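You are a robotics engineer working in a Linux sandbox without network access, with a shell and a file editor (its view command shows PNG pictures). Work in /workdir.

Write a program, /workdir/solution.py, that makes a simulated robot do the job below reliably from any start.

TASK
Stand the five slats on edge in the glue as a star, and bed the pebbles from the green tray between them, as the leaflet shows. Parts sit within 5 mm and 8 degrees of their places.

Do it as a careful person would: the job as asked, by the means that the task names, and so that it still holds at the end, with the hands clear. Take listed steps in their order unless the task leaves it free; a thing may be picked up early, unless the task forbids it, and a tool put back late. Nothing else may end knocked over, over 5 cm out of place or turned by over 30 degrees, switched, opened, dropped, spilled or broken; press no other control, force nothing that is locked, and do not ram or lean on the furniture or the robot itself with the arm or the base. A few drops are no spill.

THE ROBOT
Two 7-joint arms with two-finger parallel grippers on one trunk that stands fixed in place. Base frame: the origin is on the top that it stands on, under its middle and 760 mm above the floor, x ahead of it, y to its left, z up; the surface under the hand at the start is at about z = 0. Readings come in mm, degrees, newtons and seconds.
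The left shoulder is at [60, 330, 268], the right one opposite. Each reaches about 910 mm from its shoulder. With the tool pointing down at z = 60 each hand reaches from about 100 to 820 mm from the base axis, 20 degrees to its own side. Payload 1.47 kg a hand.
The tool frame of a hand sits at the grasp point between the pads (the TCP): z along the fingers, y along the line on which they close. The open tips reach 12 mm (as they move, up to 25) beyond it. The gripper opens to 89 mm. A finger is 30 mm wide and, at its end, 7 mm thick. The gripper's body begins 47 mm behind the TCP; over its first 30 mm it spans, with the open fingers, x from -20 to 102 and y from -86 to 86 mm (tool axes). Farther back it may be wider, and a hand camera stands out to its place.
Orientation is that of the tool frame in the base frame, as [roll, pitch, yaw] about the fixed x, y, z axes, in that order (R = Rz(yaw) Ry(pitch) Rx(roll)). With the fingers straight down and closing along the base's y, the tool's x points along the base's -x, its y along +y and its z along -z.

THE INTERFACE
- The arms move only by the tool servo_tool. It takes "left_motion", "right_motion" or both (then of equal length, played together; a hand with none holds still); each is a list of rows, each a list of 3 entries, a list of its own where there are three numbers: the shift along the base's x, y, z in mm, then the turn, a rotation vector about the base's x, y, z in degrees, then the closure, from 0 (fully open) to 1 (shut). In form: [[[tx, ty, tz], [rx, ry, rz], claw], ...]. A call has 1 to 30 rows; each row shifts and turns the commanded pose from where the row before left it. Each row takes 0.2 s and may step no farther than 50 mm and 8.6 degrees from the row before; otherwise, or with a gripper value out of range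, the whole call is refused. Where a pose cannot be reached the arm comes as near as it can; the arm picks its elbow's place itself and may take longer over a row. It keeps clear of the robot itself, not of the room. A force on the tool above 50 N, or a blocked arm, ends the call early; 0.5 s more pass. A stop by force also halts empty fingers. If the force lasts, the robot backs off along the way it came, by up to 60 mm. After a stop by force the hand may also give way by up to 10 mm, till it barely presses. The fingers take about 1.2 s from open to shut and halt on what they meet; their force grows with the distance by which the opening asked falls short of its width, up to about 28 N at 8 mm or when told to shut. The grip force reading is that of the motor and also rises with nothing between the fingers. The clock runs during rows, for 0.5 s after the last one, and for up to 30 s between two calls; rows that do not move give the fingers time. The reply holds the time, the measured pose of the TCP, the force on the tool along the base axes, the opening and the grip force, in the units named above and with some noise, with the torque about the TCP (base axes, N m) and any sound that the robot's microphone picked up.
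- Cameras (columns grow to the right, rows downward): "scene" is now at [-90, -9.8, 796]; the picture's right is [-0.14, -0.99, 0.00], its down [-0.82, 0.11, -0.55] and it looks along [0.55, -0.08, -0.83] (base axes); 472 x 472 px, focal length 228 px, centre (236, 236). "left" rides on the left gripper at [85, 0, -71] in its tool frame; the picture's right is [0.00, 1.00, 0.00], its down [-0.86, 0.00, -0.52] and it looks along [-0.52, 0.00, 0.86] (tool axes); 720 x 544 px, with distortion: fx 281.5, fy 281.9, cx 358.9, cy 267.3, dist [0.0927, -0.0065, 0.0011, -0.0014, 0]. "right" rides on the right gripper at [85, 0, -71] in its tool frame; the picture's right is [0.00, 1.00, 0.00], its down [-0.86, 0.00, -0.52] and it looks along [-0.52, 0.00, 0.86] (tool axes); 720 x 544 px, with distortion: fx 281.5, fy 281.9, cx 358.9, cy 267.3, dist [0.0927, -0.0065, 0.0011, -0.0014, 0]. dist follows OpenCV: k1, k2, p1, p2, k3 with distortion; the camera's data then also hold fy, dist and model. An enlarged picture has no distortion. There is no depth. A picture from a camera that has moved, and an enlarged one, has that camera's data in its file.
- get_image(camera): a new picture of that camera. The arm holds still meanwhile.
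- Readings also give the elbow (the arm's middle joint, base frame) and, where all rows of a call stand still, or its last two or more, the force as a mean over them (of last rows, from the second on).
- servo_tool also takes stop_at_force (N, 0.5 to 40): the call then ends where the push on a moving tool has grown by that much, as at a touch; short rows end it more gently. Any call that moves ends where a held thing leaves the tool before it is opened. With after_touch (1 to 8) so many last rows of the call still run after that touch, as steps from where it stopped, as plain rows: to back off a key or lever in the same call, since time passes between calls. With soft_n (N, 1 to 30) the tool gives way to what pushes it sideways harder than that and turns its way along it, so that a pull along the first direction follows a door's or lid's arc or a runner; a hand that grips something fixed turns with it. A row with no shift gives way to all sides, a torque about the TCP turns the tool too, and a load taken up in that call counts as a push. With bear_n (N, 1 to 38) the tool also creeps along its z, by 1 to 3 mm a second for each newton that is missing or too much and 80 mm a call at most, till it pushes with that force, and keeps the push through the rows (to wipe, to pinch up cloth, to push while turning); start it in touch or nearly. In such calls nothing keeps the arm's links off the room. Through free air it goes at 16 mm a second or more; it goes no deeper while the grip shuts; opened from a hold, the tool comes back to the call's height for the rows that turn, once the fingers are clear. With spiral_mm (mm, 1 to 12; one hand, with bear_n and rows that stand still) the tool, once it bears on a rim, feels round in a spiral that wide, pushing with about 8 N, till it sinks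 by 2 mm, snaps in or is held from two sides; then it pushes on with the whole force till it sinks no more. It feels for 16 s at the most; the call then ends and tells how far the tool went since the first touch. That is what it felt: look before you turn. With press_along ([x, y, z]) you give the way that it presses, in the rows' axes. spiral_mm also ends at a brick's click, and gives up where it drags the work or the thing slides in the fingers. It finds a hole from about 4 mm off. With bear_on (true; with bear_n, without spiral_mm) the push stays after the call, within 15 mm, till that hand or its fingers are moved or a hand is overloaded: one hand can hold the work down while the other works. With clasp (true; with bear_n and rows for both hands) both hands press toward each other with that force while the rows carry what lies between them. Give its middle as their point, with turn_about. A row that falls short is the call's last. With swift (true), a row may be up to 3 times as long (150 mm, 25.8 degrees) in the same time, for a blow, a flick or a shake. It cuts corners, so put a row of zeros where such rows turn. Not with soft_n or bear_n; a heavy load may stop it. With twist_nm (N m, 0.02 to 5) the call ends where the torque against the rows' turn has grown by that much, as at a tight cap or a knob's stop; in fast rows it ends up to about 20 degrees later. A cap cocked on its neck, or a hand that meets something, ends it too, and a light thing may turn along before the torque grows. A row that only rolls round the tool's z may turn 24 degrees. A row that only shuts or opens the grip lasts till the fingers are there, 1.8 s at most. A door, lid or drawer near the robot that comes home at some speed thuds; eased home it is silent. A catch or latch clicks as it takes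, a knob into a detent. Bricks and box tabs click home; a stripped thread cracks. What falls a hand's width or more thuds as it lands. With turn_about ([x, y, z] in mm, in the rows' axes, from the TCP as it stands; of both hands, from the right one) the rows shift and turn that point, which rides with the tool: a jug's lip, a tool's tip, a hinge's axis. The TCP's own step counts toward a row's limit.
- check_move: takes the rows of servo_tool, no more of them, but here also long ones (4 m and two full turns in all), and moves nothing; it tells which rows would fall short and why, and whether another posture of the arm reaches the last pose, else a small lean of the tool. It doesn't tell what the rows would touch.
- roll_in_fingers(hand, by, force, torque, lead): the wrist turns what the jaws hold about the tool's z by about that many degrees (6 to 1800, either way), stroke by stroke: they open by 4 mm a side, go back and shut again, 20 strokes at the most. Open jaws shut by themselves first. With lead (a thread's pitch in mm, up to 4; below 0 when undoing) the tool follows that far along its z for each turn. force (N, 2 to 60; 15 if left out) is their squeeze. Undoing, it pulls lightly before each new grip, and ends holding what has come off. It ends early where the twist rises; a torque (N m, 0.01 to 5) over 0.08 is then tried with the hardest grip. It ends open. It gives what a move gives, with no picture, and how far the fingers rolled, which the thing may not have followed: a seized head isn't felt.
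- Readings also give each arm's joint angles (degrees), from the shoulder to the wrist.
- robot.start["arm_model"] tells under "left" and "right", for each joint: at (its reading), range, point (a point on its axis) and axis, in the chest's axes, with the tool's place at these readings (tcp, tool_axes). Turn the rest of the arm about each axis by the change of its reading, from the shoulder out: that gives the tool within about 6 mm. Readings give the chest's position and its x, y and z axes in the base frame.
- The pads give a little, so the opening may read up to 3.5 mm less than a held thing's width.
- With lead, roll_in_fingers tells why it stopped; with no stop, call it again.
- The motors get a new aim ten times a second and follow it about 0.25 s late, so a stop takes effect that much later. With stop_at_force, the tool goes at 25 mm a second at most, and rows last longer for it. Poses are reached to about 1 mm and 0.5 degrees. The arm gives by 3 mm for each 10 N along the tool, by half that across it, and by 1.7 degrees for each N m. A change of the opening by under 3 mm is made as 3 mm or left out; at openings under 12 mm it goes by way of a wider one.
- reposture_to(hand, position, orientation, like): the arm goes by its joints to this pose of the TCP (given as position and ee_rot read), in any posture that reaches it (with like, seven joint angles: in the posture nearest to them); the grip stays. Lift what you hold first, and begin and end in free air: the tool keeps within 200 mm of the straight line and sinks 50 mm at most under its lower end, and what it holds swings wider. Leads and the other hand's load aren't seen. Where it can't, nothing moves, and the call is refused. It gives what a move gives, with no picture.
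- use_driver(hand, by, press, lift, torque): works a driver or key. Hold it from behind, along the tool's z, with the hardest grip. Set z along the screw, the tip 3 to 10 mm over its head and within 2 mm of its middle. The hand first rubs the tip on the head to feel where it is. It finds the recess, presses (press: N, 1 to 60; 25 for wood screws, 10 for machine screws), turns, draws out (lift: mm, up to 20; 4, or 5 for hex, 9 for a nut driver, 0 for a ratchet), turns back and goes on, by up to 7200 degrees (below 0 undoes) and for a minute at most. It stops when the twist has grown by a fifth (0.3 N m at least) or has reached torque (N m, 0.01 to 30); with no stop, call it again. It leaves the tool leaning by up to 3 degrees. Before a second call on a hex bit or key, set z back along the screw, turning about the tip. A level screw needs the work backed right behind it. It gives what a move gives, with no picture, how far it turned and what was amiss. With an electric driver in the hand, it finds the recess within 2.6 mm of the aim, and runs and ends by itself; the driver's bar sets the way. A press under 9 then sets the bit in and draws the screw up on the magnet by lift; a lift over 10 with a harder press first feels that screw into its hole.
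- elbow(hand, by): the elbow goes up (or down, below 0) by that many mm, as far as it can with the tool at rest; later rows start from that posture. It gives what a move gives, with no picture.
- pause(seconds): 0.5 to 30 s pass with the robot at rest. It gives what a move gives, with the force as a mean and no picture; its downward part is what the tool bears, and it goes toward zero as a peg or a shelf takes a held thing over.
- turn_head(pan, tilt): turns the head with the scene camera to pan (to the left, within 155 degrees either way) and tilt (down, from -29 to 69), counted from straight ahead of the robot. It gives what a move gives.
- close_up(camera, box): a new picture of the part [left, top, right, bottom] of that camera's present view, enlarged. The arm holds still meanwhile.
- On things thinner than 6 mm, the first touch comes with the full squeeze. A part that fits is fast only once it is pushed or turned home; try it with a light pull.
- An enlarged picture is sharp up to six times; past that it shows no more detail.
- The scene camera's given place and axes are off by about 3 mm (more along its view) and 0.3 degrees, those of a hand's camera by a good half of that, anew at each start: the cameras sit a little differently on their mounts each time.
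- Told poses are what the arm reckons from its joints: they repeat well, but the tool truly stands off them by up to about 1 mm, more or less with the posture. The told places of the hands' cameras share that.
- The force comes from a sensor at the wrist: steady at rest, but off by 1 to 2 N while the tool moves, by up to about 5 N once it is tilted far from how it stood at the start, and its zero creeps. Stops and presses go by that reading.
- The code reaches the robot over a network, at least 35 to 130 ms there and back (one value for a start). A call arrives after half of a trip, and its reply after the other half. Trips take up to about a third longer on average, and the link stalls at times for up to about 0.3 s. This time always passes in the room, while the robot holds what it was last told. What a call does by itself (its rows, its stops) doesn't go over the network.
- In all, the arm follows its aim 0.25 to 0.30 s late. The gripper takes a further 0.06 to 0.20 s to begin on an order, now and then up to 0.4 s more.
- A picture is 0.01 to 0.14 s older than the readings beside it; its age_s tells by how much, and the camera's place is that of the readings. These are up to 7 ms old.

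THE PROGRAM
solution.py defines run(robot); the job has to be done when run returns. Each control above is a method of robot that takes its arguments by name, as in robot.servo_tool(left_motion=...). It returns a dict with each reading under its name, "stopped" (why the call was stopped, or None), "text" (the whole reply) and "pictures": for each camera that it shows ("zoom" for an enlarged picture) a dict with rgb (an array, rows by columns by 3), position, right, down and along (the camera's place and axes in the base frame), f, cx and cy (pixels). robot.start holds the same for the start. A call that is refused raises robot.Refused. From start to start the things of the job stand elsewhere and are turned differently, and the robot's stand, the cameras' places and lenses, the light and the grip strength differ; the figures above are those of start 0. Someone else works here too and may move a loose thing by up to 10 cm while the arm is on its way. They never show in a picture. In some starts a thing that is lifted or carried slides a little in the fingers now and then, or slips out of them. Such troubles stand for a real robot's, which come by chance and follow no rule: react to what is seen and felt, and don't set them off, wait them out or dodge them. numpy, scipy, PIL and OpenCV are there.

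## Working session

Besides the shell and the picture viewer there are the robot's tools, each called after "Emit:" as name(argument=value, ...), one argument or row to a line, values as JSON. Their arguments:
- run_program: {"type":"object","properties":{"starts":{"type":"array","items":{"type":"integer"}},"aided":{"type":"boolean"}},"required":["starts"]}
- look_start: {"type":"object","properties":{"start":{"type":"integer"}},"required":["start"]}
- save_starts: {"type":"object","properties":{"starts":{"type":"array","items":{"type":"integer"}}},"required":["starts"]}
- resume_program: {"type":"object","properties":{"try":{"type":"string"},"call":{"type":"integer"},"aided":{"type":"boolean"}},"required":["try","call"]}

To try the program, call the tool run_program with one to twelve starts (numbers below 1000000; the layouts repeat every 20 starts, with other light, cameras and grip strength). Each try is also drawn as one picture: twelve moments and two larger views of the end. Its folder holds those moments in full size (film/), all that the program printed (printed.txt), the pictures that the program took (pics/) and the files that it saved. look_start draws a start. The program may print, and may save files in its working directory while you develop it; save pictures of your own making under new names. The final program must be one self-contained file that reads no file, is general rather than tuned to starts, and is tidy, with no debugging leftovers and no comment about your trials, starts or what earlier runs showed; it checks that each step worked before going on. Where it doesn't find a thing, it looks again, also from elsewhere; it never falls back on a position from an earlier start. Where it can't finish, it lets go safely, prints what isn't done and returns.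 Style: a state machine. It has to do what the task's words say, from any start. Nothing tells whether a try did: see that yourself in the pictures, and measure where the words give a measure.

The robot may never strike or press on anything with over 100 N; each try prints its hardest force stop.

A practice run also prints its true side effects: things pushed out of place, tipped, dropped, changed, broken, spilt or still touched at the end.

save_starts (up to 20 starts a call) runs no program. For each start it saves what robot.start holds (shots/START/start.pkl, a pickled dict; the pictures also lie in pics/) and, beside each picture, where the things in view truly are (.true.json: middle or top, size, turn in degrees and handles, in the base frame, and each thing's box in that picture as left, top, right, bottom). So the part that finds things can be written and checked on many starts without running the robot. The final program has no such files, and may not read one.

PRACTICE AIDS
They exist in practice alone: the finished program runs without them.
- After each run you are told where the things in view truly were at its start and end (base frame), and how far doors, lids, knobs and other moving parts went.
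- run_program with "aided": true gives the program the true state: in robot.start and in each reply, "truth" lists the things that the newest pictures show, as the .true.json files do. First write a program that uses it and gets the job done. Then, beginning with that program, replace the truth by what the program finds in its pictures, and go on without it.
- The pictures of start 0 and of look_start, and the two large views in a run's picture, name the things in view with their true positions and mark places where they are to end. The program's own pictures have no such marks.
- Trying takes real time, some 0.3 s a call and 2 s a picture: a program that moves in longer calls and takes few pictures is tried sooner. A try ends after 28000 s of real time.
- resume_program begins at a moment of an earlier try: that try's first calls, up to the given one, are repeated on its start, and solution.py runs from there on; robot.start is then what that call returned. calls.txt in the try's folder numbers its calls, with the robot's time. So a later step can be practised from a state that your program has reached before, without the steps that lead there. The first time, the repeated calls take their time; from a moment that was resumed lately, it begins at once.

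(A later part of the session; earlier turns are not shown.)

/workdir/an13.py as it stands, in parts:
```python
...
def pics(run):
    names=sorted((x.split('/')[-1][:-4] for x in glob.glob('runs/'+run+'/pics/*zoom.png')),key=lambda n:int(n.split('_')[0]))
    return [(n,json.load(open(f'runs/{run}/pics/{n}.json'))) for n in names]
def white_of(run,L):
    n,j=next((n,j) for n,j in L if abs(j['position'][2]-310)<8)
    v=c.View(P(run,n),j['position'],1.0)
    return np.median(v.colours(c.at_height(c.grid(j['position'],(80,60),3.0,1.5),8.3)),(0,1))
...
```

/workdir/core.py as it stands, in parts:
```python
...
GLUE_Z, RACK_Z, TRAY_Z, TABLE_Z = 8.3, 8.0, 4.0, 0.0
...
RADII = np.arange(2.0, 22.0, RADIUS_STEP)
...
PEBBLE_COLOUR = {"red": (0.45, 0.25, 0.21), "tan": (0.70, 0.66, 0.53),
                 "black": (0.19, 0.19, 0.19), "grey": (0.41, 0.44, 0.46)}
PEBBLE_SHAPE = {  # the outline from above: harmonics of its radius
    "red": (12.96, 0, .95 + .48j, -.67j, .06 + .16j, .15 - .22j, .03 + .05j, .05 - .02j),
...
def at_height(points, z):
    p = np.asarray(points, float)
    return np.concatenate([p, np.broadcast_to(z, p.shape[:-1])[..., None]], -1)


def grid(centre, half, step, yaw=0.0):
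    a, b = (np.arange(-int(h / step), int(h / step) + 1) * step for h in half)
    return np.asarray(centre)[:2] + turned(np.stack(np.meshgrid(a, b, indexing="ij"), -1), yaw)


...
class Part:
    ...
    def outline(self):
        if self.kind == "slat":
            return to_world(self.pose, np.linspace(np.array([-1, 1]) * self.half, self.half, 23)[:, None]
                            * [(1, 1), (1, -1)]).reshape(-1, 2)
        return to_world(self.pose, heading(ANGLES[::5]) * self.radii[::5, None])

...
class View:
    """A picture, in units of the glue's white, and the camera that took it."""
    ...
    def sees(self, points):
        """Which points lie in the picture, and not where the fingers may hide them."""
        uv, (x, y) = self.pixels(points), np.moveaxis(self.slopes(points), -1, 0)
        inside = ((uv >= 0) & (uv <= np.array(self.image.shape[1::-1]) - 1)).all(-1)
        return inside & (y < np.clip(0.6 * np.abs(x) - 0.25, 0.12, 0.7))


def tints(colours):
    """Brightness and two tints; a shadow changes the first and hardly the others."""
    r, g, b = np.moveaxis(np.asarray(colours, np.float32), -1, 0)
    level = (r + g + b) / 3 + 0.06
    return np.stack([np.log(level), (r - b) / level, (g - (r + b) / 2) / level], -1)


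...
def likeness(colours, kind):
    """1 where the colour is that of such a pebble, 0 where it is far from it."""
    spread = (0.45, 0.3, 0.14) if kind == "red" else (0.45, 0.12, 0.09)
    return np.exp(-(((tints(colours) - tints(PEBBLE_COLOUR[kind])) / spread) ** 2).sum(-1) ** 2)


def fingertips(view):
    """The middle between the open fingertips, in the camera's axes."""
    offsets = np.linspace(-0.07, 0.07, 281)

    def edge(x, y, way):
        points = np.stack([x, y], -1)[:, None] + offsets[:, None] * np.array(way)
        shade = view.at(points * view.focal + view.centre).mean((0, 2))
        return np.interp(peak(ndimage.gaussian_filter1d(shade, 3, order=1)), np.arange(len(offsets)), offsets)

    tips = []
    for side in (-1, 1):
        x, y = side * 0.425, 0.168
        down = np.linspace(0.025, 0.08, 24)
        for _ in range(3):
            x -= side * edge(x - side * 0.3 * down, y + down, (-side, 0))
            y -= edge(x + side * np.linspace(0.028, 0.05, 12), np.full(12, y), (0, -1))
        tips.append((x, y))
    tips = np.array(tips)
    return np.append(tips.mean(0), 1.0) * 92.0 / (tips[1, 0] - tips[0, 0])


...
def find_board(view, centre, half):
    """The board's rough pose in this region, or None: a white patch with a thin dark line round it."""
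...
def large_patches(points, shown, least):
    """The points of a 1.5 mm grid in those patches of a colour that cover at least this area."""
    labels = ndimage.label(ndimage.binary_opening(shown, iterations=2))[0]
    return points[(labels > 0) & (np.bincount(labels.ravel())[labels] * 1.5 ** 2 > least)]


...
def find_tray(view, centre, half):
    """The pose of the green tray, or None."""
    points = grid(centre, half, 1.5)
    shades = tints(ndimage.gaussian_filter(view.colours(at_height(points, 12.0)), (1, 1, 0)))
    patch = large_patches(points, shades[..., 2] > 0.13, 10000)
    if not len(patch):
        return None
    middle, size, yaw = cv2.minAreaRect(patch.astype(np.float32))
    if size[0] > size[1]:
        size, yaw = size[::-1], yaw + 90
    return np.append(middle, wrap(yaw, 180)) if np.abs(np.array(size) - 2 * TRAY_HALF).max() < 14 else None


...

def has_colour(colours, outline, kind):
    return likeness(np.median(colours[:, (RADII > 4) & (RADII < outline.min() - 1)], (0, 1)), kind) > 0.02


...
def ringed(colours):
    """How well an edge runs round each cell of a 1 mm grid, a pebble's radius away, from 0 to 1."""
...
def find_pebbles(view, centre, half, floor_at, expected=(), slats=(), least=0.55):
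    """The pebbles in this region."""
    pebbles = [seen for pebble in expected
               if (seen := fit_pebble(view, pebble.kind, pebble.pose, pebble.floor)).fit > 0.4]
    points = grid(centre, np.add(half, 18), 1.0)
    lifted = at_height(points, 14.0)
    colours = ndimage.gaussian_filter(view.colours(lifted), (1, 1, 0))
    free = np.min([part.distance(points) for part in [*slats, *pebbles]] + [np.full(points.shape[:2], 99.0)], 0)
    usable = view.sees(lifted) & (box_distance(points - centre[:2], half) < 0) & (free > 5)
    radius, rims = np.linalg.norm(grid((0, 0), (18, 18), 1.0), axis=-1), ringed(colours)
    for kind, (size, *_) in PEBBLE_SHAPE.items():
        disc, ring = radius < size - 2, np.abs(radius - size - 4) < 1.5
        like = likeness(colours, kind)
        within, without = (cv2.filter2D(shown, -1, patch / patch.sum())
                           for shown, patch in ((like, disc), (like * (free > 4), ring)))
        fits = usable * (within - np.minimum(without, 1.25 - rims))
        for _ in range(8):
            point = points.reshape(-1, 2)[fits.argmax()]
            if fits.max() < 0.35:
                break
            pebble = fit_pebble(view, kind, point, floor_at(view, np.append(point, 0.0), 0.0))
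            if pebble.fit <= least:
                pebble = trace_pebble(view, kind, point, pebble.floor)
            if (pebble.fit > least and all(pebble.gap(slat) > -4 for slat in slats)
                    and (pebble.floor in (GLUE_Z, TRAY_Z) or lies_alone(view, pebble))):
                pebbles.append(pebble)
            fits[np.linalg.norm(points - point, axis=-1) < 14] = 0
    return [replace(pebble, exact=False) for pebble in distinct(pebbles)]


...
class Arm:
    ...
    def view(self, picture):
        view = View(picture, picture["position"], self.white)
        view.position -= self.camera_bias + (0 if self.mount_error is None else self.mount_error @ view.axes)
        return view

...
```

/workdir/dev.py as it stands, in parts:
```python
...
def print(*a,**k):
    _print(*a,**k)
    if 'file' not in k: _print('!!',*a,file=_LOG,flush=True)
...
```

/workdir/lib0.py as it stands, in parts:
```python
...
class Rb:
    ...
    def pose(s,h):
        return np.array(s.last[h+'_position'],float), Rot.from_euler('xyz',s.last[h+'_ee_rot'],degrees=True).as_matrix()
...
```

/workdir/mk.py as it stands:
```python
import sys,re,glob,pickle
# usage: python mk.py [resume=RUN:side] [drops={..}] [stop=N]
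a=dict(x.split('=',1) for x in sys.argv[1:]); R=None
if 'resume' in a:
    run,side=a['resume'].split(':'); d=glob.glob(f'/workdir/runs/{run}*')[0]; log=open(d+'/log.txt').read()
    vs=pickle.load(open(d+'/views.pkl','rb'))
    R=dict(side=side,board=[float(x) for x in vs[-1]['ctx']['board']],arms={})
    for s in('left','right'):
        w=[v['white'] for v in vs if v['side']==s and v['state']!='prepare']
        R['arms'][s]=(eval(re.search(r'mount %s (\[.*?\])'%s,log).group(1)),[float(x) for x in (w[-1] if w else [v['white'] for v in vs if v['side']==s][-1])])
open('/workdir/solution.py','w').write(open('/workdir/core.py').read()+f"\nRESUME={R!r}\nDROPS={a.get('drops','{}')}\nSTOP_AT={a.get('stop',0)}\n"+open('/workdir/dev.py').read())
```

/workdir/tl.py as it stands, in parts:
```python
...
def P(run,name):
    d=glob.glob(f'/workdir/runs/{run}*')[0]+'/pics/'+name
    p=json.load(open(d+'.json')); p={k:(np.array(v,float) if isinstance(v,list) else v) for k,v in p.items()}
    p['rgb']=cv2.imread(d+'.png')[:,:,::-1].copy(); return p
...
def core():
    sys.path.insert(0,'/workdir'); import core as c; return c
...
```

View /workdir/tmp/a.png

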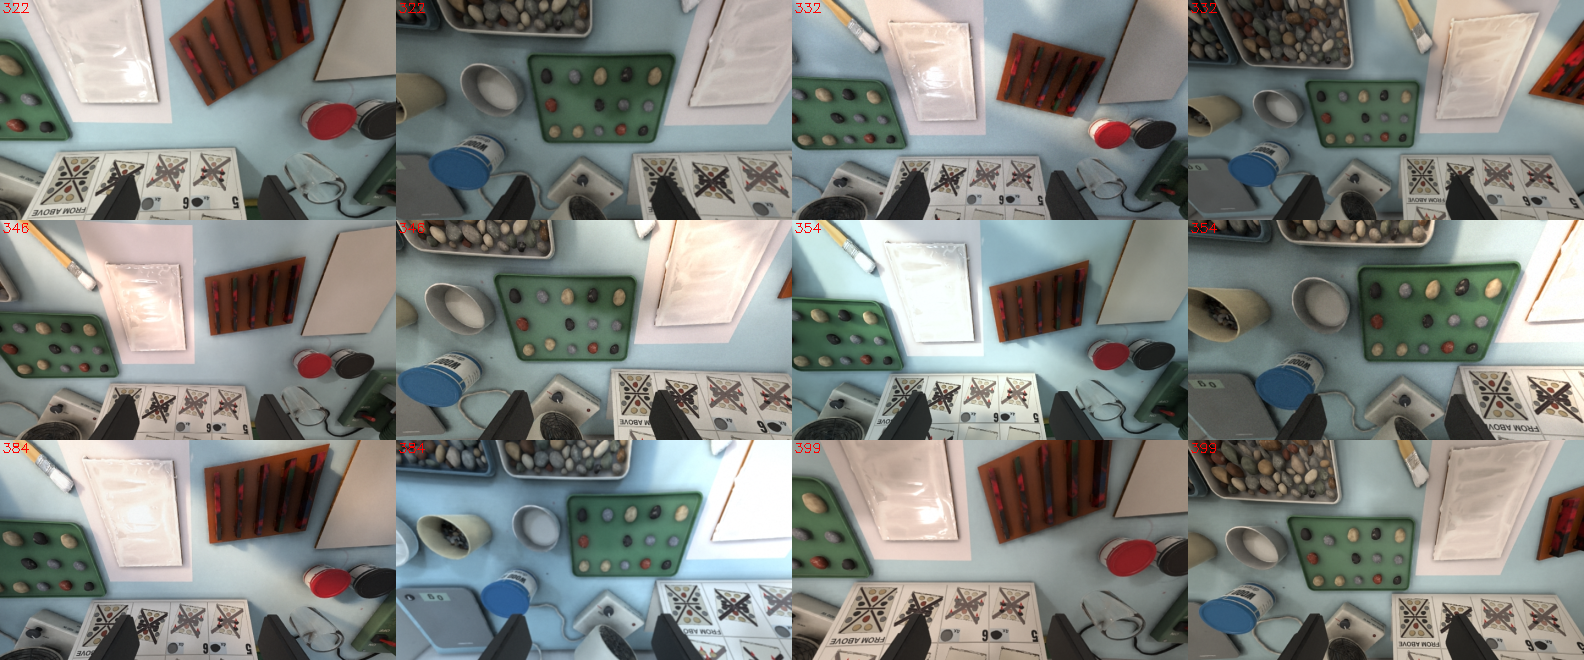

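```bash
cd /workdir; python - <<'E'
import json
t=json.load(open('shots/384/pics/000_right.true.json'))
print(type(t), list(t)[:5] if isinstance(t,dict) else t[:3])
for x in (t['things'] if isinstance(t,dict) and 'things' in t else t):
    print(str(x)[:200])
E
```

```text
<class 'dict'> ['time_s', 'things']
{'name': 'painted slat', 'centre': [312.0, 267.0, 19.0], 'size': [8.0, 110.0, 21.0], 'yaw': -83.0, 'tilt': 0, 'foot_top_z': [8.0, 29.0]}
{'name': 'painted slat', 'centre': [317.0, 227.0, 19.0], 'size': [8.0, 110.0, 21.0], 'yaw': -83.0, 'tilt': 0, 'foot_top_z': [8.0, 29.0]}
{'name': 'painted slat', 'centre': [321.0, 187.0, 19.0], 'size': [8.0, 110.0, 21.0], 'yaw': -83.0, 'tilt': 0, 'foot_top_z': [8.0, 29.0]}
{'name': 'painted slat', 'centre': [326.0, 147.0, 19.0], 'size': [8.0, 110.0, 21.0], 'yaw': -83.0, 'tilt': 0, 'foot_top_z': [8.0, 29.0]}
{'name': 'painted slat', 'centre': [331.0, 108.0, 19.0], 'size': [8.0, 110.0, 21.0], 'yaw': -83.0, 'tilt': 0, 'foot_top_z': [8.0, 29.0]}
{'name': 'oval pebble', 'centre': [504.0, -254.0, 13.0], 'size': [28.0, 24.0, 18.0], 'yaw': -5.0, 'tilt': 0, 'foot_top_z': [4.0, 22.0], 'box': [443, 215, 463, 235]}
{'name': 'oval pebble', 'centre': [450.0, -403.0, 13.0], 'size': [28.0, 24.0, 18.0], 'yaw': 4.0, 'tilt': 0, 'foot_top_z': [4.0, 22.0], 'box': [331, 173, 350, 197]}
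{'name': 'oval pebble', 'centre': [509.0, -402.0, 12.0], 'size': [28.0, 23.0, 17.0], 'yaw': -11.0, 'tilt': 0, 'foot_top_z': [4.0, 21.0], 'box': [333, 219, 351, 239]}
{'name': 'oval pebble', 'centre': [395.0, -302.0, 12.0], 'size': [28.0, 23.0, 17.0], 'yaw': -10.0, 'tilt': 0, 'foot_top_z': [4.0, 21.0], 'box': [416, 121, 438, 149]}
{'name': 'oval pebble', 'centre': [509.0, -349.0, 12.0], 'size': [28.0, 23.0, 17.0], 'yaw': -10.0, 'tilt': 0, 'foot_top_z': [4.0, 21.0], 'box': [372, 219, 390, 239]}
{'name': 'oval pebble', 'centre': [396.0, -201.0, 12.0], 'size': [28.0, 23.0, 17.0], 'yaw': 4.0, 'tilt': 0, 'foot_top_z': [4.0, 21.0], 'box': [507, 118, 532, 149]}
{'name': 'oval pebble', 'centre': [508.0, -202.0, 12.0], 'size': [26.0, 20.0, 16.0], 'yaw': -23.0, 'tilt': 0, 'foot_top_z': [4.0, 20.0], 'box': [482, 218, 501, 236]}
{'name': 'oval pebble', 'centre': [393.0, -253.0, 12.0], 'size': [26.0, 20.0, 16.0], 'yaw': -20.0, 'tilt': 0, 'foot_top_z': [4.0, 20.0], 'box': [461, 118, 483, 144]}
{'name': 'oval pebble', 'centre': [396.0, -403.0, 12.0], 'size': [26.0, 20.0, 16.0], 'yaw': -15.0, 'tilt': 0, 'foot_top_z': [4.0, 20.0], 'box': [329, 124, 348, 149]}
{'name': 'oval pebble', 'centre': [449.0, -303.0, 12.0], 'size': [26.0, 20.0, 16.0], 'yaw': 12.0, 'tilt': 0, 'foot_top_z': [4.0, 20.0], 'box': [412, 173, 430, 195]}
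{'name': 'oval pebble', 'centre': [448.0, -253.0, 12.0], 'size': [22.0, 21.0, 15.0], 'yaw': 16.0, 'tilt': 0, 'foot_top_z': [4.0, 19.0], 'box': [452, 173, 472, 193]}
```

```bash
cd /workdir; python - <<'E'
import re
s=open('core.py').read()
s=s.replace('''PEBBLE_SHAPE = {  # the outline''','''GROUND_COLOUR = {GLUE_Z: (0.95, 0.95, 0.95), TRAY_Z: (0.35, 0.50, 0.40)}
PEBBLE_SHAPE = {  # the outline''')
s=s.replace('''def fingertips(view):''','''def green(colours):
    return tints(colours)[..., 2] > 0.13


def evened(colours):
    """Colours on a 1 mm grid, with sun and shade evened out where the green tray shows how they fall."""
    shown = np.float32(green(colours))[..., None]
    light, share = (ndimage.gaussian_filter(shown * value, (12, 12, 0)) + 0.02
                    for value in (colours / GROUND_COLOUR[TRAY_Z], 1.0))
    return colours * share / light


def fingertips(view):''')
s=s.replace('''    shades = tints(ndimage.gaussian_filter(view.colours(at_height(points, 12.0)), (1, 1, 0)))
    patch = large_patches(points, shades[..., 2] > 0.13, 10000)
''','''    colours = ndimage.gaussian_filter(view.colours(at_height(points, 12.0)), (1, 1, 0))
    patch = large_patches(points, green(colours), 10000)
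''')
s=s.replace('''def has_colour(colours, outline, kind):
    return likeness(np.median(colours[:, (RADII > 4) & (RADII < outline.min() - 1)], (0, 1)), kind) > 0.02
''','''def has_colour(colours, outline, kind, floor):
    """Whether an outline is filled with such a pebble's colour, by the glue's white or by the ground round it."""
    own = np.median(colours[:, (RADII > 4) & (RADII < outline.min() - 1)], (0, 1))
    ground = np.percentile(colours[:, -1], 75, axis=0) + 1e-3
    return likeness([own, own * GROUND_COLOUR.get(floor, ground) / ground], kind).max() > 0.02
''')
s=s.replace("has_colour(colours, outline, kind)\n","has_colour(colours, outline, kind, floor)\n")
s=s.replace('''    radius, rims = np.linalg.norm(grid((0, 0), (18, 18), 1.0), axis=-1), ringed(colours)
''','''    radius, rims = np.linalg.norm(grid((0, 0), (18, 18), 1.0), axis=-1), ringed(colours)
    colours = evened(colours)
''')
open('core.py','w').write(s)
E
diff core.py tmp/core_042.py | head -70
cat > an16.py <<'E'
"""Pebble colours in the saved start pictures, raw and evened."""
from tl import *
c=core()
np.set_printoptions(precision=2,suppress=True,linewidth=170)
K={18:'red',17:'tan',16:'black',15:'grey'}
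rows=[]
for s in list(range(20))+list(range(300,400)):
    st=pickle.load(open(f'shots/{s}/start.pkl','rb')); p=st['pictures']['right']
    T=json.load(open(f'shots/{s}/pics/000_right.true.json'))['things']
    TS=json.load(open(f'shots/{s}/pics/000_scene.true.json'))['things']
    b=[t for t in T+TS if 'board' in t['name'] or 'glue' in t['name']]
    if s==0: print({t['name'] for t in T+TS})
    b=[t for t in b if 150<max(t['size'])<220 and t['centre'][2]<10][0]
    v=c.View(p,p['position'],1.0)
    g=c.at_height(c.grid(b['centre'],(60,50),3.0),8.3); ok=v.sees(g)
    if ok.mean()<0.4: continue
    w=np.median(v.colours(g)[ok],0); v=c.View(p,p['position'],w)
    pts=c.grid((450,-302),(120,160),1.0); col=c.ndimage.gaussian_filter(v.colours(c.at_height(pts,14.0)),(1,1,0)); ev=c.evened(col)
    gr=c.green(col)
    for t in T:
        if t['name']!='oval pebble': continue
        k=K[int(t['size'][2])]; q=np.array(t['centre'])
        if not v.sees(q[None,None])[0,0]: continue
        m=np.linalg.norm(pts-q[:2],axis=-1)<6
        rows.append((s,k,np.median(col[m],0),np.median(ev[m],0),np.median(col[gr],0) if gr.any() else np.zeros(3),w,gr.sum()))
print(len({r[0] for r in rows}),'starts; tray',np.median([r[4] for r in rows],0))
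for k in K.values():
    R=[r for r in rows if r[1]==k]
    for name,i in (('raw',2),('even',3)):
        t=np.array([c.tints(r[i]) for r in R])-c.tints(c.PEBBLE_COLOUR[k]); l=np.array([c.likeness(r[i],k) for r in R])
        o=np.argsort(l)[:6]
        print(k,name,len(R),'mean',t.mean(0),'sd',t.std(0),'low',[(R[j][0],round(float(l[j]),2)) for j in o])
S={r[0]:r for r in rows}
print('tray tint2',sorted((round(float(c.tints(r[4])[2]),2),s,int(r[6])) for s,r in S.items())[:8])
E
python an16.py
```

```text
29d28
< GROUND_COLOUR = {GLUE_Z: (0.95, 0.95, 0.95), TRAY_Z: (0.35, 0.50, 0.40)}
303,314d301
< def green(colours):
<     return tints(colours)[..., 2] > 0.13
< 
< 
< def evened(colours):
<     """Colours on a 1 mm grid, with sun and shade evened out where the green tray shows how they fall."""
<     shown = np.float32(green(colours))[..., None]
<     light, share = (ndimage.gaussian_filter(shown * value, (12, 12, 0)) + 0.02
<                     for value in (colours / GROUND_COLOUR[TRAY_Z], 1.0))
<     return colours * share / light
< 
< 
495,496c482,483
<     colours = ndimage.gaussian_filter(view.colours(at_height(points, 12.0)), (1, 1, 0))
<     patch = large_patches(points, green(colours), 10000)
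---
>     shades = tints(ndimage.gaussian_filter(view.colours(at_height(points, 12.0)), (1, 1, 0)))
>     patch = large_patches(points, shades[..., 2] > 0.13, 10000)
540,544c527,528
< def has_colour(colours, outline, kind, floor):
<     """Whether an outline is filled with such a pebble's colour, by the glue's white or by the ground round it."""
<     own = np.median(colours[:, (RADII > 4) & (RADII < outline.min() - 1)], (0, 1))
<     ground = np.percentile(colours[:, -1], 75, axis=0) + 1e-3
<     return likeness([own, own * GROUND_COLOUR.get(floor, ground) / ground], kind).max() > 0.02
---
> def has_colour(colours, outline, kind):
>     return likeness(np.median(colours[:, (RADII > 4) & (RADII < outline.min() - 1)], (0, 1)), kind) > 0.02
558c542
<     fit = np.percentile(gain, 20) * has_colour(colours, outline, kind, floor)
---
>     fit = np.percentile(gain, 20) * has_colour(colours, outline, kind)
572c556
<     fit = np.percentile(gain, 25) * has_colour(colours, outline, kind, floor)
---
>     fit = np.percentile(gain, 25) * has_colour(colours, outline, kind)
601d584
<     colours = evened(colours)
{'painted slat', 'oval pebble'}Traceback (most recent call last):
  File "/workdir/an16.py", line 13, in <module>
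    b=[t for t in b if 150<max(t['size'])<220 and t['centre'][2]<10][0]
      ~~~~~~~~~~~~~~~~~~~~~~~~~~~~~~~~~~~~~~~~~~~~~~~~~~~~~~~~~~~~~~^^^
IndexError: list index out of range
```

```bash
cd /workdir; python - <<'E'
s=open('an16.py').read()
a=s.index("    TS=json"); b=s.index("    v=c.View(p,p['position'],1.0)")
s=s[:a]+"""    if s<20:
        q=st['pictures']['left']; B[s]=c.find_board(c.View(q,q['position'],np.percentile(q['rgb'].reshape(-1,3),90,axis=0)),np.array([360.,-50]),(100,120))
    b={'centre':B[s%20] if B[s%20] is not None else (360,-70)}
"""+s[b:]
s=s.replace("rows=[]","rows=[];B={}")
s+="print(np.array([b for b in B.values() if b is not None]).T)\n"
open('an16.py','w').write(s)
E
python an16.py
```

```text
105 starts; tray [0.36 0.5  0.41]
red raw 210 mean [ 0.15 -0.02  0.01] sd [0.12 0.06 0.02] low [(357, 0.27), (328, 0.35), (326, 0.36), (316, 0.41), (10, 0.41), (310, 0.41)]
red even 210 mean [ 0.22 -0.04  0.04] sd [0.06 0.06 0.03] low [(326, 0.19), (316, 0.23), (310, 0.23), (371, 0.24), (9, 0.24), (328, 0.25)]
tan raw 420 mean [nan nan nan] sd [nan nan nan] low [(384, 0.1), (384, 0.1), (384, 0.33), (3, 0.58), (3, 0.6), (305, 0.62)]
tan even 420 mean [nan nan nan] sd [nan nan nan] low [(376, 0.38), (394, 0.4), (377, 0.4), (385, 0.42), (340, 0.44), (12, 0.44)]
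black raw 420 mean [nan nan nan] sd [nan nan nan] low [(384, 0.07), (384, 0.26), (384, 0.36), (338, 0.4), (361, 0.42), (10, 0.44)]
black even 420 mean [nan nan nan] sd [nan nan nan] low [(374, 0.1), (371, 0.13), (7, 0.17), (348, 0.25), (388, 0.26), (5, 0.26)]
grey raw 105 mean [ 0.2   0.   -0.01] sd [0.08 0.03 0.01] low [(305, 0.19), (338, 0.41), (384, 0.46), (386, 0.49), (337, 0.52), (361, 0.53)]
grey even 105 mean [0.15 0.01 0.02] sd [0.07 0.02 0.03] low [(377, 0.29), (315, 0.67), (346, 0.67), (5, 0.71), (350, 0.71), (374, 0.72)]
tray tint2 [(0.19, 3, 38108), (0.19, 346, 27494), (0.2, 5, 39354), (0.21, 4, 38952), (0.21, 338, 39912), (0.21, 339, 39030), (0.21, 340, 40076), (0.21, 356, 39721)]
[[458.   452.   355.93 363.79 355.93 357.79 356.44 357.54 360.   358.   355.93 458.   353.93 355.93 355.86 458.   355.93 355.93 358.   357.93]
 [-44.   -46.   -48.14 -43.86 -48.14 -44.07  51.94 -94.11 -94.   -92.   -48.14   8.   -48.21 -48.14 -46.14 -96.   -48.14 -48.14 -50.07 -48.07]
 [  0.     0.     2.     2.     2.     2.     2.     2.     0.     0.     2.     0.     2.     2.     2.     0.     2.     2.     2.     2.  ]]
numpy/_core/fromnumeric.py:3860: RuntimeWarning: Mean of empty slice.
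  return _methods._mean(a, axis=axis, dtype=dtype,
numpy/_core/_methods.py:136: RuntimeWarning: invalid value encountered in divide
  ret = um.true_divide(
```

```bash
cd /workdir; cat > an17.py <<'E'
"""Pebble colours in the first tray view of each run, raw and evened."""
from an13 import *
np.set_printoptions(precision=2,suppress=True,linewidth=170)
K={18:'red',17:'tan',16:'black',15:'grey'}
def truth(s):
    T=[t for cam in ('right','scene','left') for t in json.load(open(f'shots/{s%20}/pics/000_{cam}.true.json'))['things'] if t['name']=='oval pebble']
    return {(K[int(t['size'][2])],t['centre'][0],t['centre'][1]) for t in T}
if __name__=='__main__':
    rows=[]
    for d in sorted(glob.glob('runs/04[0-9]_*')+glob.glob('runs/020_*')+glob.glob('runs/02[234]_*')):
        run=d[5:]; L=pics(run); w=white_of(run,L); s=int(run.split('start')[1])
        tv=[(n,j) for n,j in L if 320<j['position'][2]<340 and j['position'][0]>430 and j['position'][1]<-150]
        if not tv: continue
        n,j=tv[0]; v=c.View(P(run,n),j['position'],w)
        pts=c.grid(j['position'],(115,155),1.0); col=c.ndimage.gaussian_filter(v.colours(c.at_height(pts,14.0)),(1,1,0)); ev=c.evened(col)
        for k,x,y in truth(s):
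            m=np.linalg.norm(pts-(x,y),axis=-1)<6
            if not m.any() or c.green(col[m]).mean()>0.3: continue
            rows.append((run,k,np.median(col[m],0),np.median(ev[m],0),np.median(col[c.green(col)],0),(x,y)))
    print(len({r[0] for r in rows}),'runs; tray',np.median([r[4] for r in rows],0))
    for k in K.values():
        R=[r for r in rows if r[1]==k]
        for name,i in (('raw',2),('even',3)):
            t=np.array([c.tints(r[i]) for r in R])-c.tints(c.PEBBLE_COLOUR[k]); l=np.array([c.likeness(r[i],k) for r in R])
            o=np.argsort(l)[:5]
            print(k,name,len(R),'mean',t.mean(0),'sd',t.std(0),'low',[(R[j][0][9:],round(float(l[j]),2)) for j in o])
        for o in K.values():
            if o!=k: print('    as',o,[round(float(max(c.likeness(r[i],o) for r in R)),2) for i in (2,3)],end='')
        print()
E
python an17.py
```

```text
58 runs; tray [0.36 0.5  0.41]
red raw 116 mean [ 0.13 -0.01  0.01] sd [0.09 0.03 0.01] low [('36', 0.63), ('36', 0.69), ('209', 0.71), ('17', 0.75), ('53', 0.79)]
red even 116 mean [ 0.21 -0.01  0.02] sd [0.03 0.03 0.01] low [('209', 0.69), ('33', 0.78), ('218', 0.78), ('17', 0.8), ('36', 0.8)]
    as tan [0.0, 0.0]    as black [0.0, 0.0]    as grey [0.0, 0.0]
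tan raw 232 mean [ 0.03 -0.02 -0.01] sd [0.11 0.02 0.  ] low [('209', 0.26), ('209', 0.37), ('103', 0.44), ('103', 0.7), ('50', 0.71)]
tan even 232 mean [ 0.05 -0.04  0.04] sd [0.05 0.02 0.01] low [('212', 0.51), ('39', 0.63), ('101', 0.66), ('16', 0.69), ('17', 0.69)]
    as red [0.0, 0.0]    as black [0.0, 0.0]    as grey [0.0, 0.0]
black raw 232 mean [ 0.13 -0.03  0.01] sd [0.09 0.02 0.01] low [('103', 0.36), ('103', 0.48), ('50', 0.51), ('103', 0.53), ('103', 0.55)]
black even 232 mean [ 0.2  -0.02  0.02] sd [0.05 0.02 0.01] low [('50', 0.48), ('103', 0.49), ('115', 0.59), ('50', 0.63), ('108', 0.66)]
    as red [0.0, 0.0]    as tan [0.0, 0.0]    as grey [0.42, 0.32]
grey raw 58 mean [ 0.18 -0.   -0.01] sd [0.07 0.01 0.  ] low [('209', 0.51), ('53', 0.76), ('103', 0.77), ('50', 0.78), ('107', 0.8)]
grey even 58 mean [0.18 0.01 0.01] sd [0.03 0.01 0.01] low [('209', 0.52), ('50', 0.77), ('103', 0.91), ('106', 0.92), ('100', 0.93)]
    as red [0.0, 0.0]    as tan [0.0, 0.0]    as black [0.0, 0.0]
```

```bash
cd /workdir; sed -i 's/    shown = np.float32(green(colours))\[..., None\]/    shown = np.float32(ndimage.binary_erosion(green(colours), iterations=4))[..., None]/; s/TRAY_Z: (0.35, 0.50, 0.40)/TRAY_Z: (0.32, 0.45, 0.365)/' core.py; python an17.py; python an16.py 2>/dev/null | head -10
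```

```text
58 runs; tray [0.36 0.5  0.41]
red raw 116 mean [ 0.13 -0.01  0.01] sd [0.09 0.03 0.01] low [('36', 0.63), ('36', 0.69), ('209', 0.71), ('17', 0.75), ('53', 0.79)]
red even 116 mean [ 0.1 -0.   0. ] sd [0.03 0.02 0.01] low [('209', 0.92), ('218', 0.96), ('17', 0.96), ('33', 0.97), ('36', 0.97)]
    as tan [0.0, 0.0]    as black [0.0, 0.0]    as grey [0.0, 0.0]
tan raw 232 mean [ 0.03 -0.02 -0.01] sd [0.11 0.02 0.  ] low [('209', 0.26), ('209', 0.37), ('103', 0.44), ('103', 0.7), ('50', 0.71)]
tan even 232 mean [-0.05 -0.02  0.01] sd [0.05 0.02 0.01] low [('212', 0.8), ('39', 0.87), ('17', 0.9), ('103', 0.9), ('53', 0.9)]
    as red [0.0, 0.0]    as black [0.0, 0.0]    as grey [0.0, 0.0]
black raw 232 mean [ 0.13 -0.03  0.01] sd [0.09 0.02 0.01] low [('103', 0.36), ('103', 0.48), ('50', 0.51), ('103', 0.53), ('103', 0.55)]
black even 232 mean [ 0.08 -0.02  0.01] sd [0.05 0.02 0.01] low [('50', 0.71), ('103', 0.8), ('209', 0.89), ('115', 0.91), ('17', 0.92)]
    as red [0.0, 0.0]    as tan [0.0, 0.0]    as grey [0.42, 0.09]
grey raw 58 mean [ 0.18 -0.   -0.01] sd [0.07 0.01 0.  ] low [('209', 0.51), ('53', 0.76), ('103', 0.77), ('50', 0.78), ('107', 0.8)]
grey even 58 mean [ 0.07  0.01 -0.02] sd [0.03 0.01 0.01] low [('209', 0.47), ('50', 0.83), ('103', 0.95), ('114', 0.97), ('106', 0.97)]
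    as red [0.0, 0.0]    as tan [0.0, 0.0]    as black [0.0, 0.0]
105 starts; tray [0.36 0.5  0.41]
red raw 210 mean [ 0.15 -0.02  0.01] sd [0.12 0.06 0.02] low [(357, 0.27), (328, 0.35), (326, 0.36), (316, 0.41), (10, 0.41), (310, 0.41)]
red even 210 mean [ 0.11 -0.03  0.02] sd [0.06 0.06 0.03] low [(328, 0.61), (398, 0.62), (5, 0.62), (310, 0.63), (9, 0.65), (12, 0.67)]
tan raw 420 mean [nan nan nan] sd [nan nan nan] low [(384, 0.1), (384, 0.1), (384, 0.33), (3, 0.58), (3, 0.6), (305, 0.62)]
tan even 420 mean [nan nan nan] sd [nan nan nan] low [(377, 0.1), (1, 0.35), (322, 0.36), (388, 0.41), (322, 0.52), (318, 0.54)]
black raw 420 mean [nan nan nan] sd [nan nan nan] low [(384, 0.07), (384, 0.26), (384, 0.36), (338, 0.4), (361, 0.42), (10, 0.44)]
black even 420 mean [nan nan nan] sd [nan nan nan] low [(388, 0.44), (7, 0.44), (374, 0.5), (377, 0.53), (304, 0.57), (331, 0.58)]
grey raw 105 mean [ 0.2   0.   -0.01] sd [0.08 0.03 0.01] low [(305, 0.19), (338, 0.41), (384, 0.46), (386, 0.49), (337, 0.52), (361, 0.53)]
grey even 105 mean [ 0.04  0.01 -0.  ] sd [0.07 0.02 0.03] low [(377, 0.2), (350, 0.65), (315, 0.71), (355, 0.75), (322, 0.76), (335, 0.78)]
tray tint2 [(0.19, 3, 38108), (0.19, 346, 27494), (0.2, 5, 39354), (0.21, 4, 38952), (0.21, 338, 39912), (0.21, 339, 39030), (0.21, 340, 40076), (0.21, 356, 39721)]
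```

```bash
cd /workdir; python - <<'E'
s=open('core.py').read()
s=s.replace("    colours = evened(colours)\n","    lights = np.stack([colours, evened(colours)])\n")
s=s.replace("        like = likeness(colours, kind)\n","        like = likeness(lights, kind).max(0)\n")
s=s.replace("else (0.45, 0.12, 0.09)","else (0.45, 0.14, 0.09)")
open('core.py','w').write(s)
E
cat > an18.py <<'E'
"""find_pebbles on the tray views of the runs: the old program against the new one."""
from an17 import *
import importlib.util as iu
sp=iu.spec_from_file_location('old','tmp/core_042.py'); old=iu.module_from_spec(sp); sys.modules['old']=old; sp.loader.exec_module(old)
from multiprocessing import Pool
def job(d):
    run=d[5:]; L=pics(run); w=white_of(run,L); s=int(run.split('start')[1]); out=[]
    tv=[(n,j) for n,j in L if 320<j['position'][2]<340 and j['position'][0]>430 and j['position'][1]<-150]
    for n,j in tv[::4]:
        res=[]
        for m in (old,c):
            v=m.View(P(run,n),j['position'],w)
            f=m.find_pebbles(v,np.array(j['position'][:2]),(92,134),lambda *a:4.0)
            res.append(sorted((p.kind,round(p.pose[0]/9)*9 if 0 else 0,p.traced is not None) for p in f))
        if res[0]!=res[1]: out.append((run,n,[x for x in set(res[0]+res[1]) if res[0].count(x)!=res[1].count(x)],len(res[0]),len(res[1])))
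        if any(x[2] for x in res[1]): out.append((run,n,'traced'))
    return len(tv[::4]),out
if __name__=='__main__':
    with Pool(4) as p: R=p.map(job,sorted(glob.glob('runs/04[0-9]_*')+glob.glob('runs/02[234]_*')))
    print(sum(r[0] for r in R),'views')
    for r in R:
        for o in r[1]: print(o)
E
nproc; time OMP_NUM_THREADS=1 python an18.py
```

```text
2
Still running in the background as job /tmp/bash_jobs.1000/c6ec6d2b26e0 (pid 12487).
```

```bash
cat /tmp/bash_jobs.1000/c6ec6d2b26e0/stdout /tmp/bash_jobs.1000/c6ec6d2b26e0/stderr
```

```text
2
283 views
('022_start33', '509_zoom', 'traced')
('023_start36', '662_zoom', 'traced')
('024_start24', '517_zoom', 'traced')
('024_start24', '1495_zoom', 'traced')
('042_start209', '181_zoom', [('tan', 0, False)], 13, 14)
('042_start209', '293_zoom', [('tan', 0, False)], 10, 11)
('042_start209', '402_zoom', [('tan', 0, False)], 8, 9)
('042_start209', '516_zoom', [('tan', 0, False)], 5, 6)
('042_start209', '648_zoom', [('tan', 0, False)], 2, 3)

real	10m14.327s
user	18m58.704s
sys	0m22.092s
```

```bash
cd /workdir; cp core.py tmp/core_043.py; python mk.py; cat dev.py | head -90; cat sv.sh
```

```text
# ======================= development logging
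import time as _time, pickle as _pickle
_T={'t':None,'n':0}
def _things(r):
    t=r.get('truth',[]); return t['things'] if isinstance(t,dict) else t
def _f(a,n=1): return np.round(np.asarray(a,float),n).tolist()
def _near(p,kind=None):
    T=[t for t in (_T['t'] or []) if 'yaw' in t and 'centre' in t] ; T=[t for t in T if kind is None or ('slat' in t['name'])==(kind=='slat')]
    if not T: return ''
    t=min(T,key=lambda t:apart(t['centre'],p))
    yaw=t['yaw']+(90 if kind=='slat' else 0)
    return f"[truth d {_f(np.array(t['centre'][:2])-p[:2])} z {t['centre'][2]} dyaw {wrap(yaw-p[2],180 if kind=='slat' else 360):.0f} tilt {t.get('tilt')}]"
class _Spy:
    def __init__(s,r): s.r=r; s.start=r.start; s.Refused=r.Refused; s.k=0
    def __getattr__(s,name):
        f=getattr(s.r,name)
        def g(**kw):
            if s.k>2200: raise SystemExit('too many calls')
            r=f(**kw); s.k+=1; _T['k']=s.k
            if r.get('pictures'): _T['n']+=1
            if 'truth' in r:
                new=_things(r)
                if new: _T['t']=new
            if 'time' in r: _T['time']=r['time']
            st=r.get('stopped')
            if st and 'as much as was asked' not in st: _log('   STOP',st)
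            for l in r.get('text','').split('\n'):
                if 'sound' in l or 'hear' in l or 'short' in l: _log('   TEXT',l[:200])
            if r.get('pictures'): _T['last']=r
            return r
        return g
_LOG=open('log.txt','w')
def _log(*a): print(*a,file=_LOG,flush=True)
_print=print
def print(*a,**k):
    _print(*a,**k)
    if 'file' not in k: _print('!!',*a,file=_LOG,flush=True)
_VS=[]
def _ctx():
    j=_T.get('job')
    if j is None: return None
    pk=lambda p: None if p is None else dict(kind=p.kind,pose=p.pose.copy(),floor=p.floor,upright=p.upright,exact=p.exact,traced=p.traced)
    return dict(board=j.board,tray=j.tray,part=pk(j.part),grasp=None if j.move is None else dict(vars(j.move.grasp)),goal=j.move and j.move.goal,on_board=[pk(p) for p in j.on_board],holding=j.held_width)
_view=Arm.view
def _v(s,pic):
    v=_view(s,pic); _VS.append(dict(n=_T['n'],call=_T.get('k'),state=_T.get('state'),side=s.side,position=v.position.copy(),white=np.array(s.white),pose=s.pose.copy(),rotation=s.rotation.copy(),opening=s.opening,truth=_T['t'],given=np.array(pic['position']),ctx=_ctx())); return v
Arm.view=_v
def _wrapstate(name):
    f=getattr(Job,name)
    def g(s):
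        _T['state']=name; t0=_time.process_time(); r=None
        try:
            r=f(s); return r
        finally:
            h=f"{_T.get('k')} t{_T.get('time',0):.0f} p{_T['n']} {name} ({_time.process_time()-t0:.1f})"; a=s.arm
            if name=='review':
                _log(h,'board',_f(s.board,2),'white',_f(a.white,0),'n',len(s.on_board))
                for p in s.strays if r is State.FIND else []: _log('       STRAY',p.kind,_f(relative(s.board,p.pose)),bool(p.upright),bool(p.exact),'%.2f'%p.fit,_near(p.pose,p.kind))
                for p in s.places:
                    if p.part is not None and (s.move and p is s.move.place or r is State.FINISH or not p.done):
                        d=relative(s.board,p.part.pose)-p.pose; d[2]=wrap(d[2],180 if p.kind=='slat' else 360)
                        _log('      ',p.kind,_f(p.pose),'err',_f(d),'%.1f'%np.hypot(*d[:2]),'up',p.part.upright,'ex',p.part.exact,_near(p.part.pose,p.kind))
            elif name=='find' and r: _log(h,s.part.kind,_f(s.part.pose),s.part.floor,s.part.upright,'of',len(s.off_board),_near(s.part.pose,s.part.kind))
            elif name=='plan' and r is State.PICK:
                m=s.move; g_=m.grasp; tool=compose(m.goal,g_.pose)
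                _log(h,s.part.kind,'grasp',_f(g_.pose),'w %.1f'%g_.width,g_.lift,g_.gap,'cost %.1f'%m.cost,'to',_f(m.place.pose) if m.place else 'ASIDE','shift',_f(relative(s.board,m.goal)[:2]-m.place.pose[:2]) if m.place else _f(m.goal),'room %.1f'%s.surroundings(s.part).finger_room(tool,g_.width+2.6,m.floor+g_.lift))
            elif name in('pick','carry','set_down','recover','stand_up','roll','drag'): _log(h,_f(a.pose),'op',a.opening,'j',_f(a.reading[a.side+'_joint angles'],0),'el',_f(a.reading[a.side+'_elbow'],0),_f(s.part.pose) if name=='pick' else '')
            else: _log(h)
    setattr(Job,name,g)
for _s in State:
    if _s is not State.END: _wrapstate(_s.name.lower())
_sink=Arm.sink
def _sk(s,tool,z,step,force):
    r=_sink(s,tool,z,step,force); _log('      sink to %.1f'%z,r,'z %.1f'%s.pose[2],'off',_f([*(s.pose[:2]-tool[:2]),wrap(s.pose[3]-tool[2])]),'F',s.reading[s.side+'_force'],'op',s.opening); return r
Arm.sink=_sk
_reg=register
def register(view,board,slats):
    r=_reg(view,board,slats); _log('      register',None if r is None else _f(r-board,2)); return r
_fp=fit_pebble
def fit_pebble(view,kind,centre,floor):
    r=_fp(view,kind,centre,floor)
    if view.position[2]<230: _log('      pebble',kind,None if r is None else (_f(r.pose),bool(r.upright),bool(r.exact),round(float(r.fit),2)),_near(centre if r is None else r.pose,kind))
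    return r
_tp=trace_pebble
def trace_pebble(view,kind,centre,floor):
    r=_tp(view,kind,centre,floor)
    if view.position[2]<230: _log('      traced',kind,_f(r.pose),'fit %.2f'%r.fit,'r %.1f %.1f'%(r.radii.min(),r.radii.max()),_near(r.pose,kind))
    return r
grep -v "sink\|register\|mount\|  pebble\|  traced" $1 | sed -E 's/\[truth d/[t/; s/up True ex True//; s/ tilt 0//; s/ el \[[^]]*\]//; s/ white \[[^]]*\]//; s/\.0([],])/\1/g; s/ t[0-9]+ p[0-9]+//; s/ \([0-9.]+\)//; s/out of reach, approached as far as the arm can//' | cut -c1-190
```

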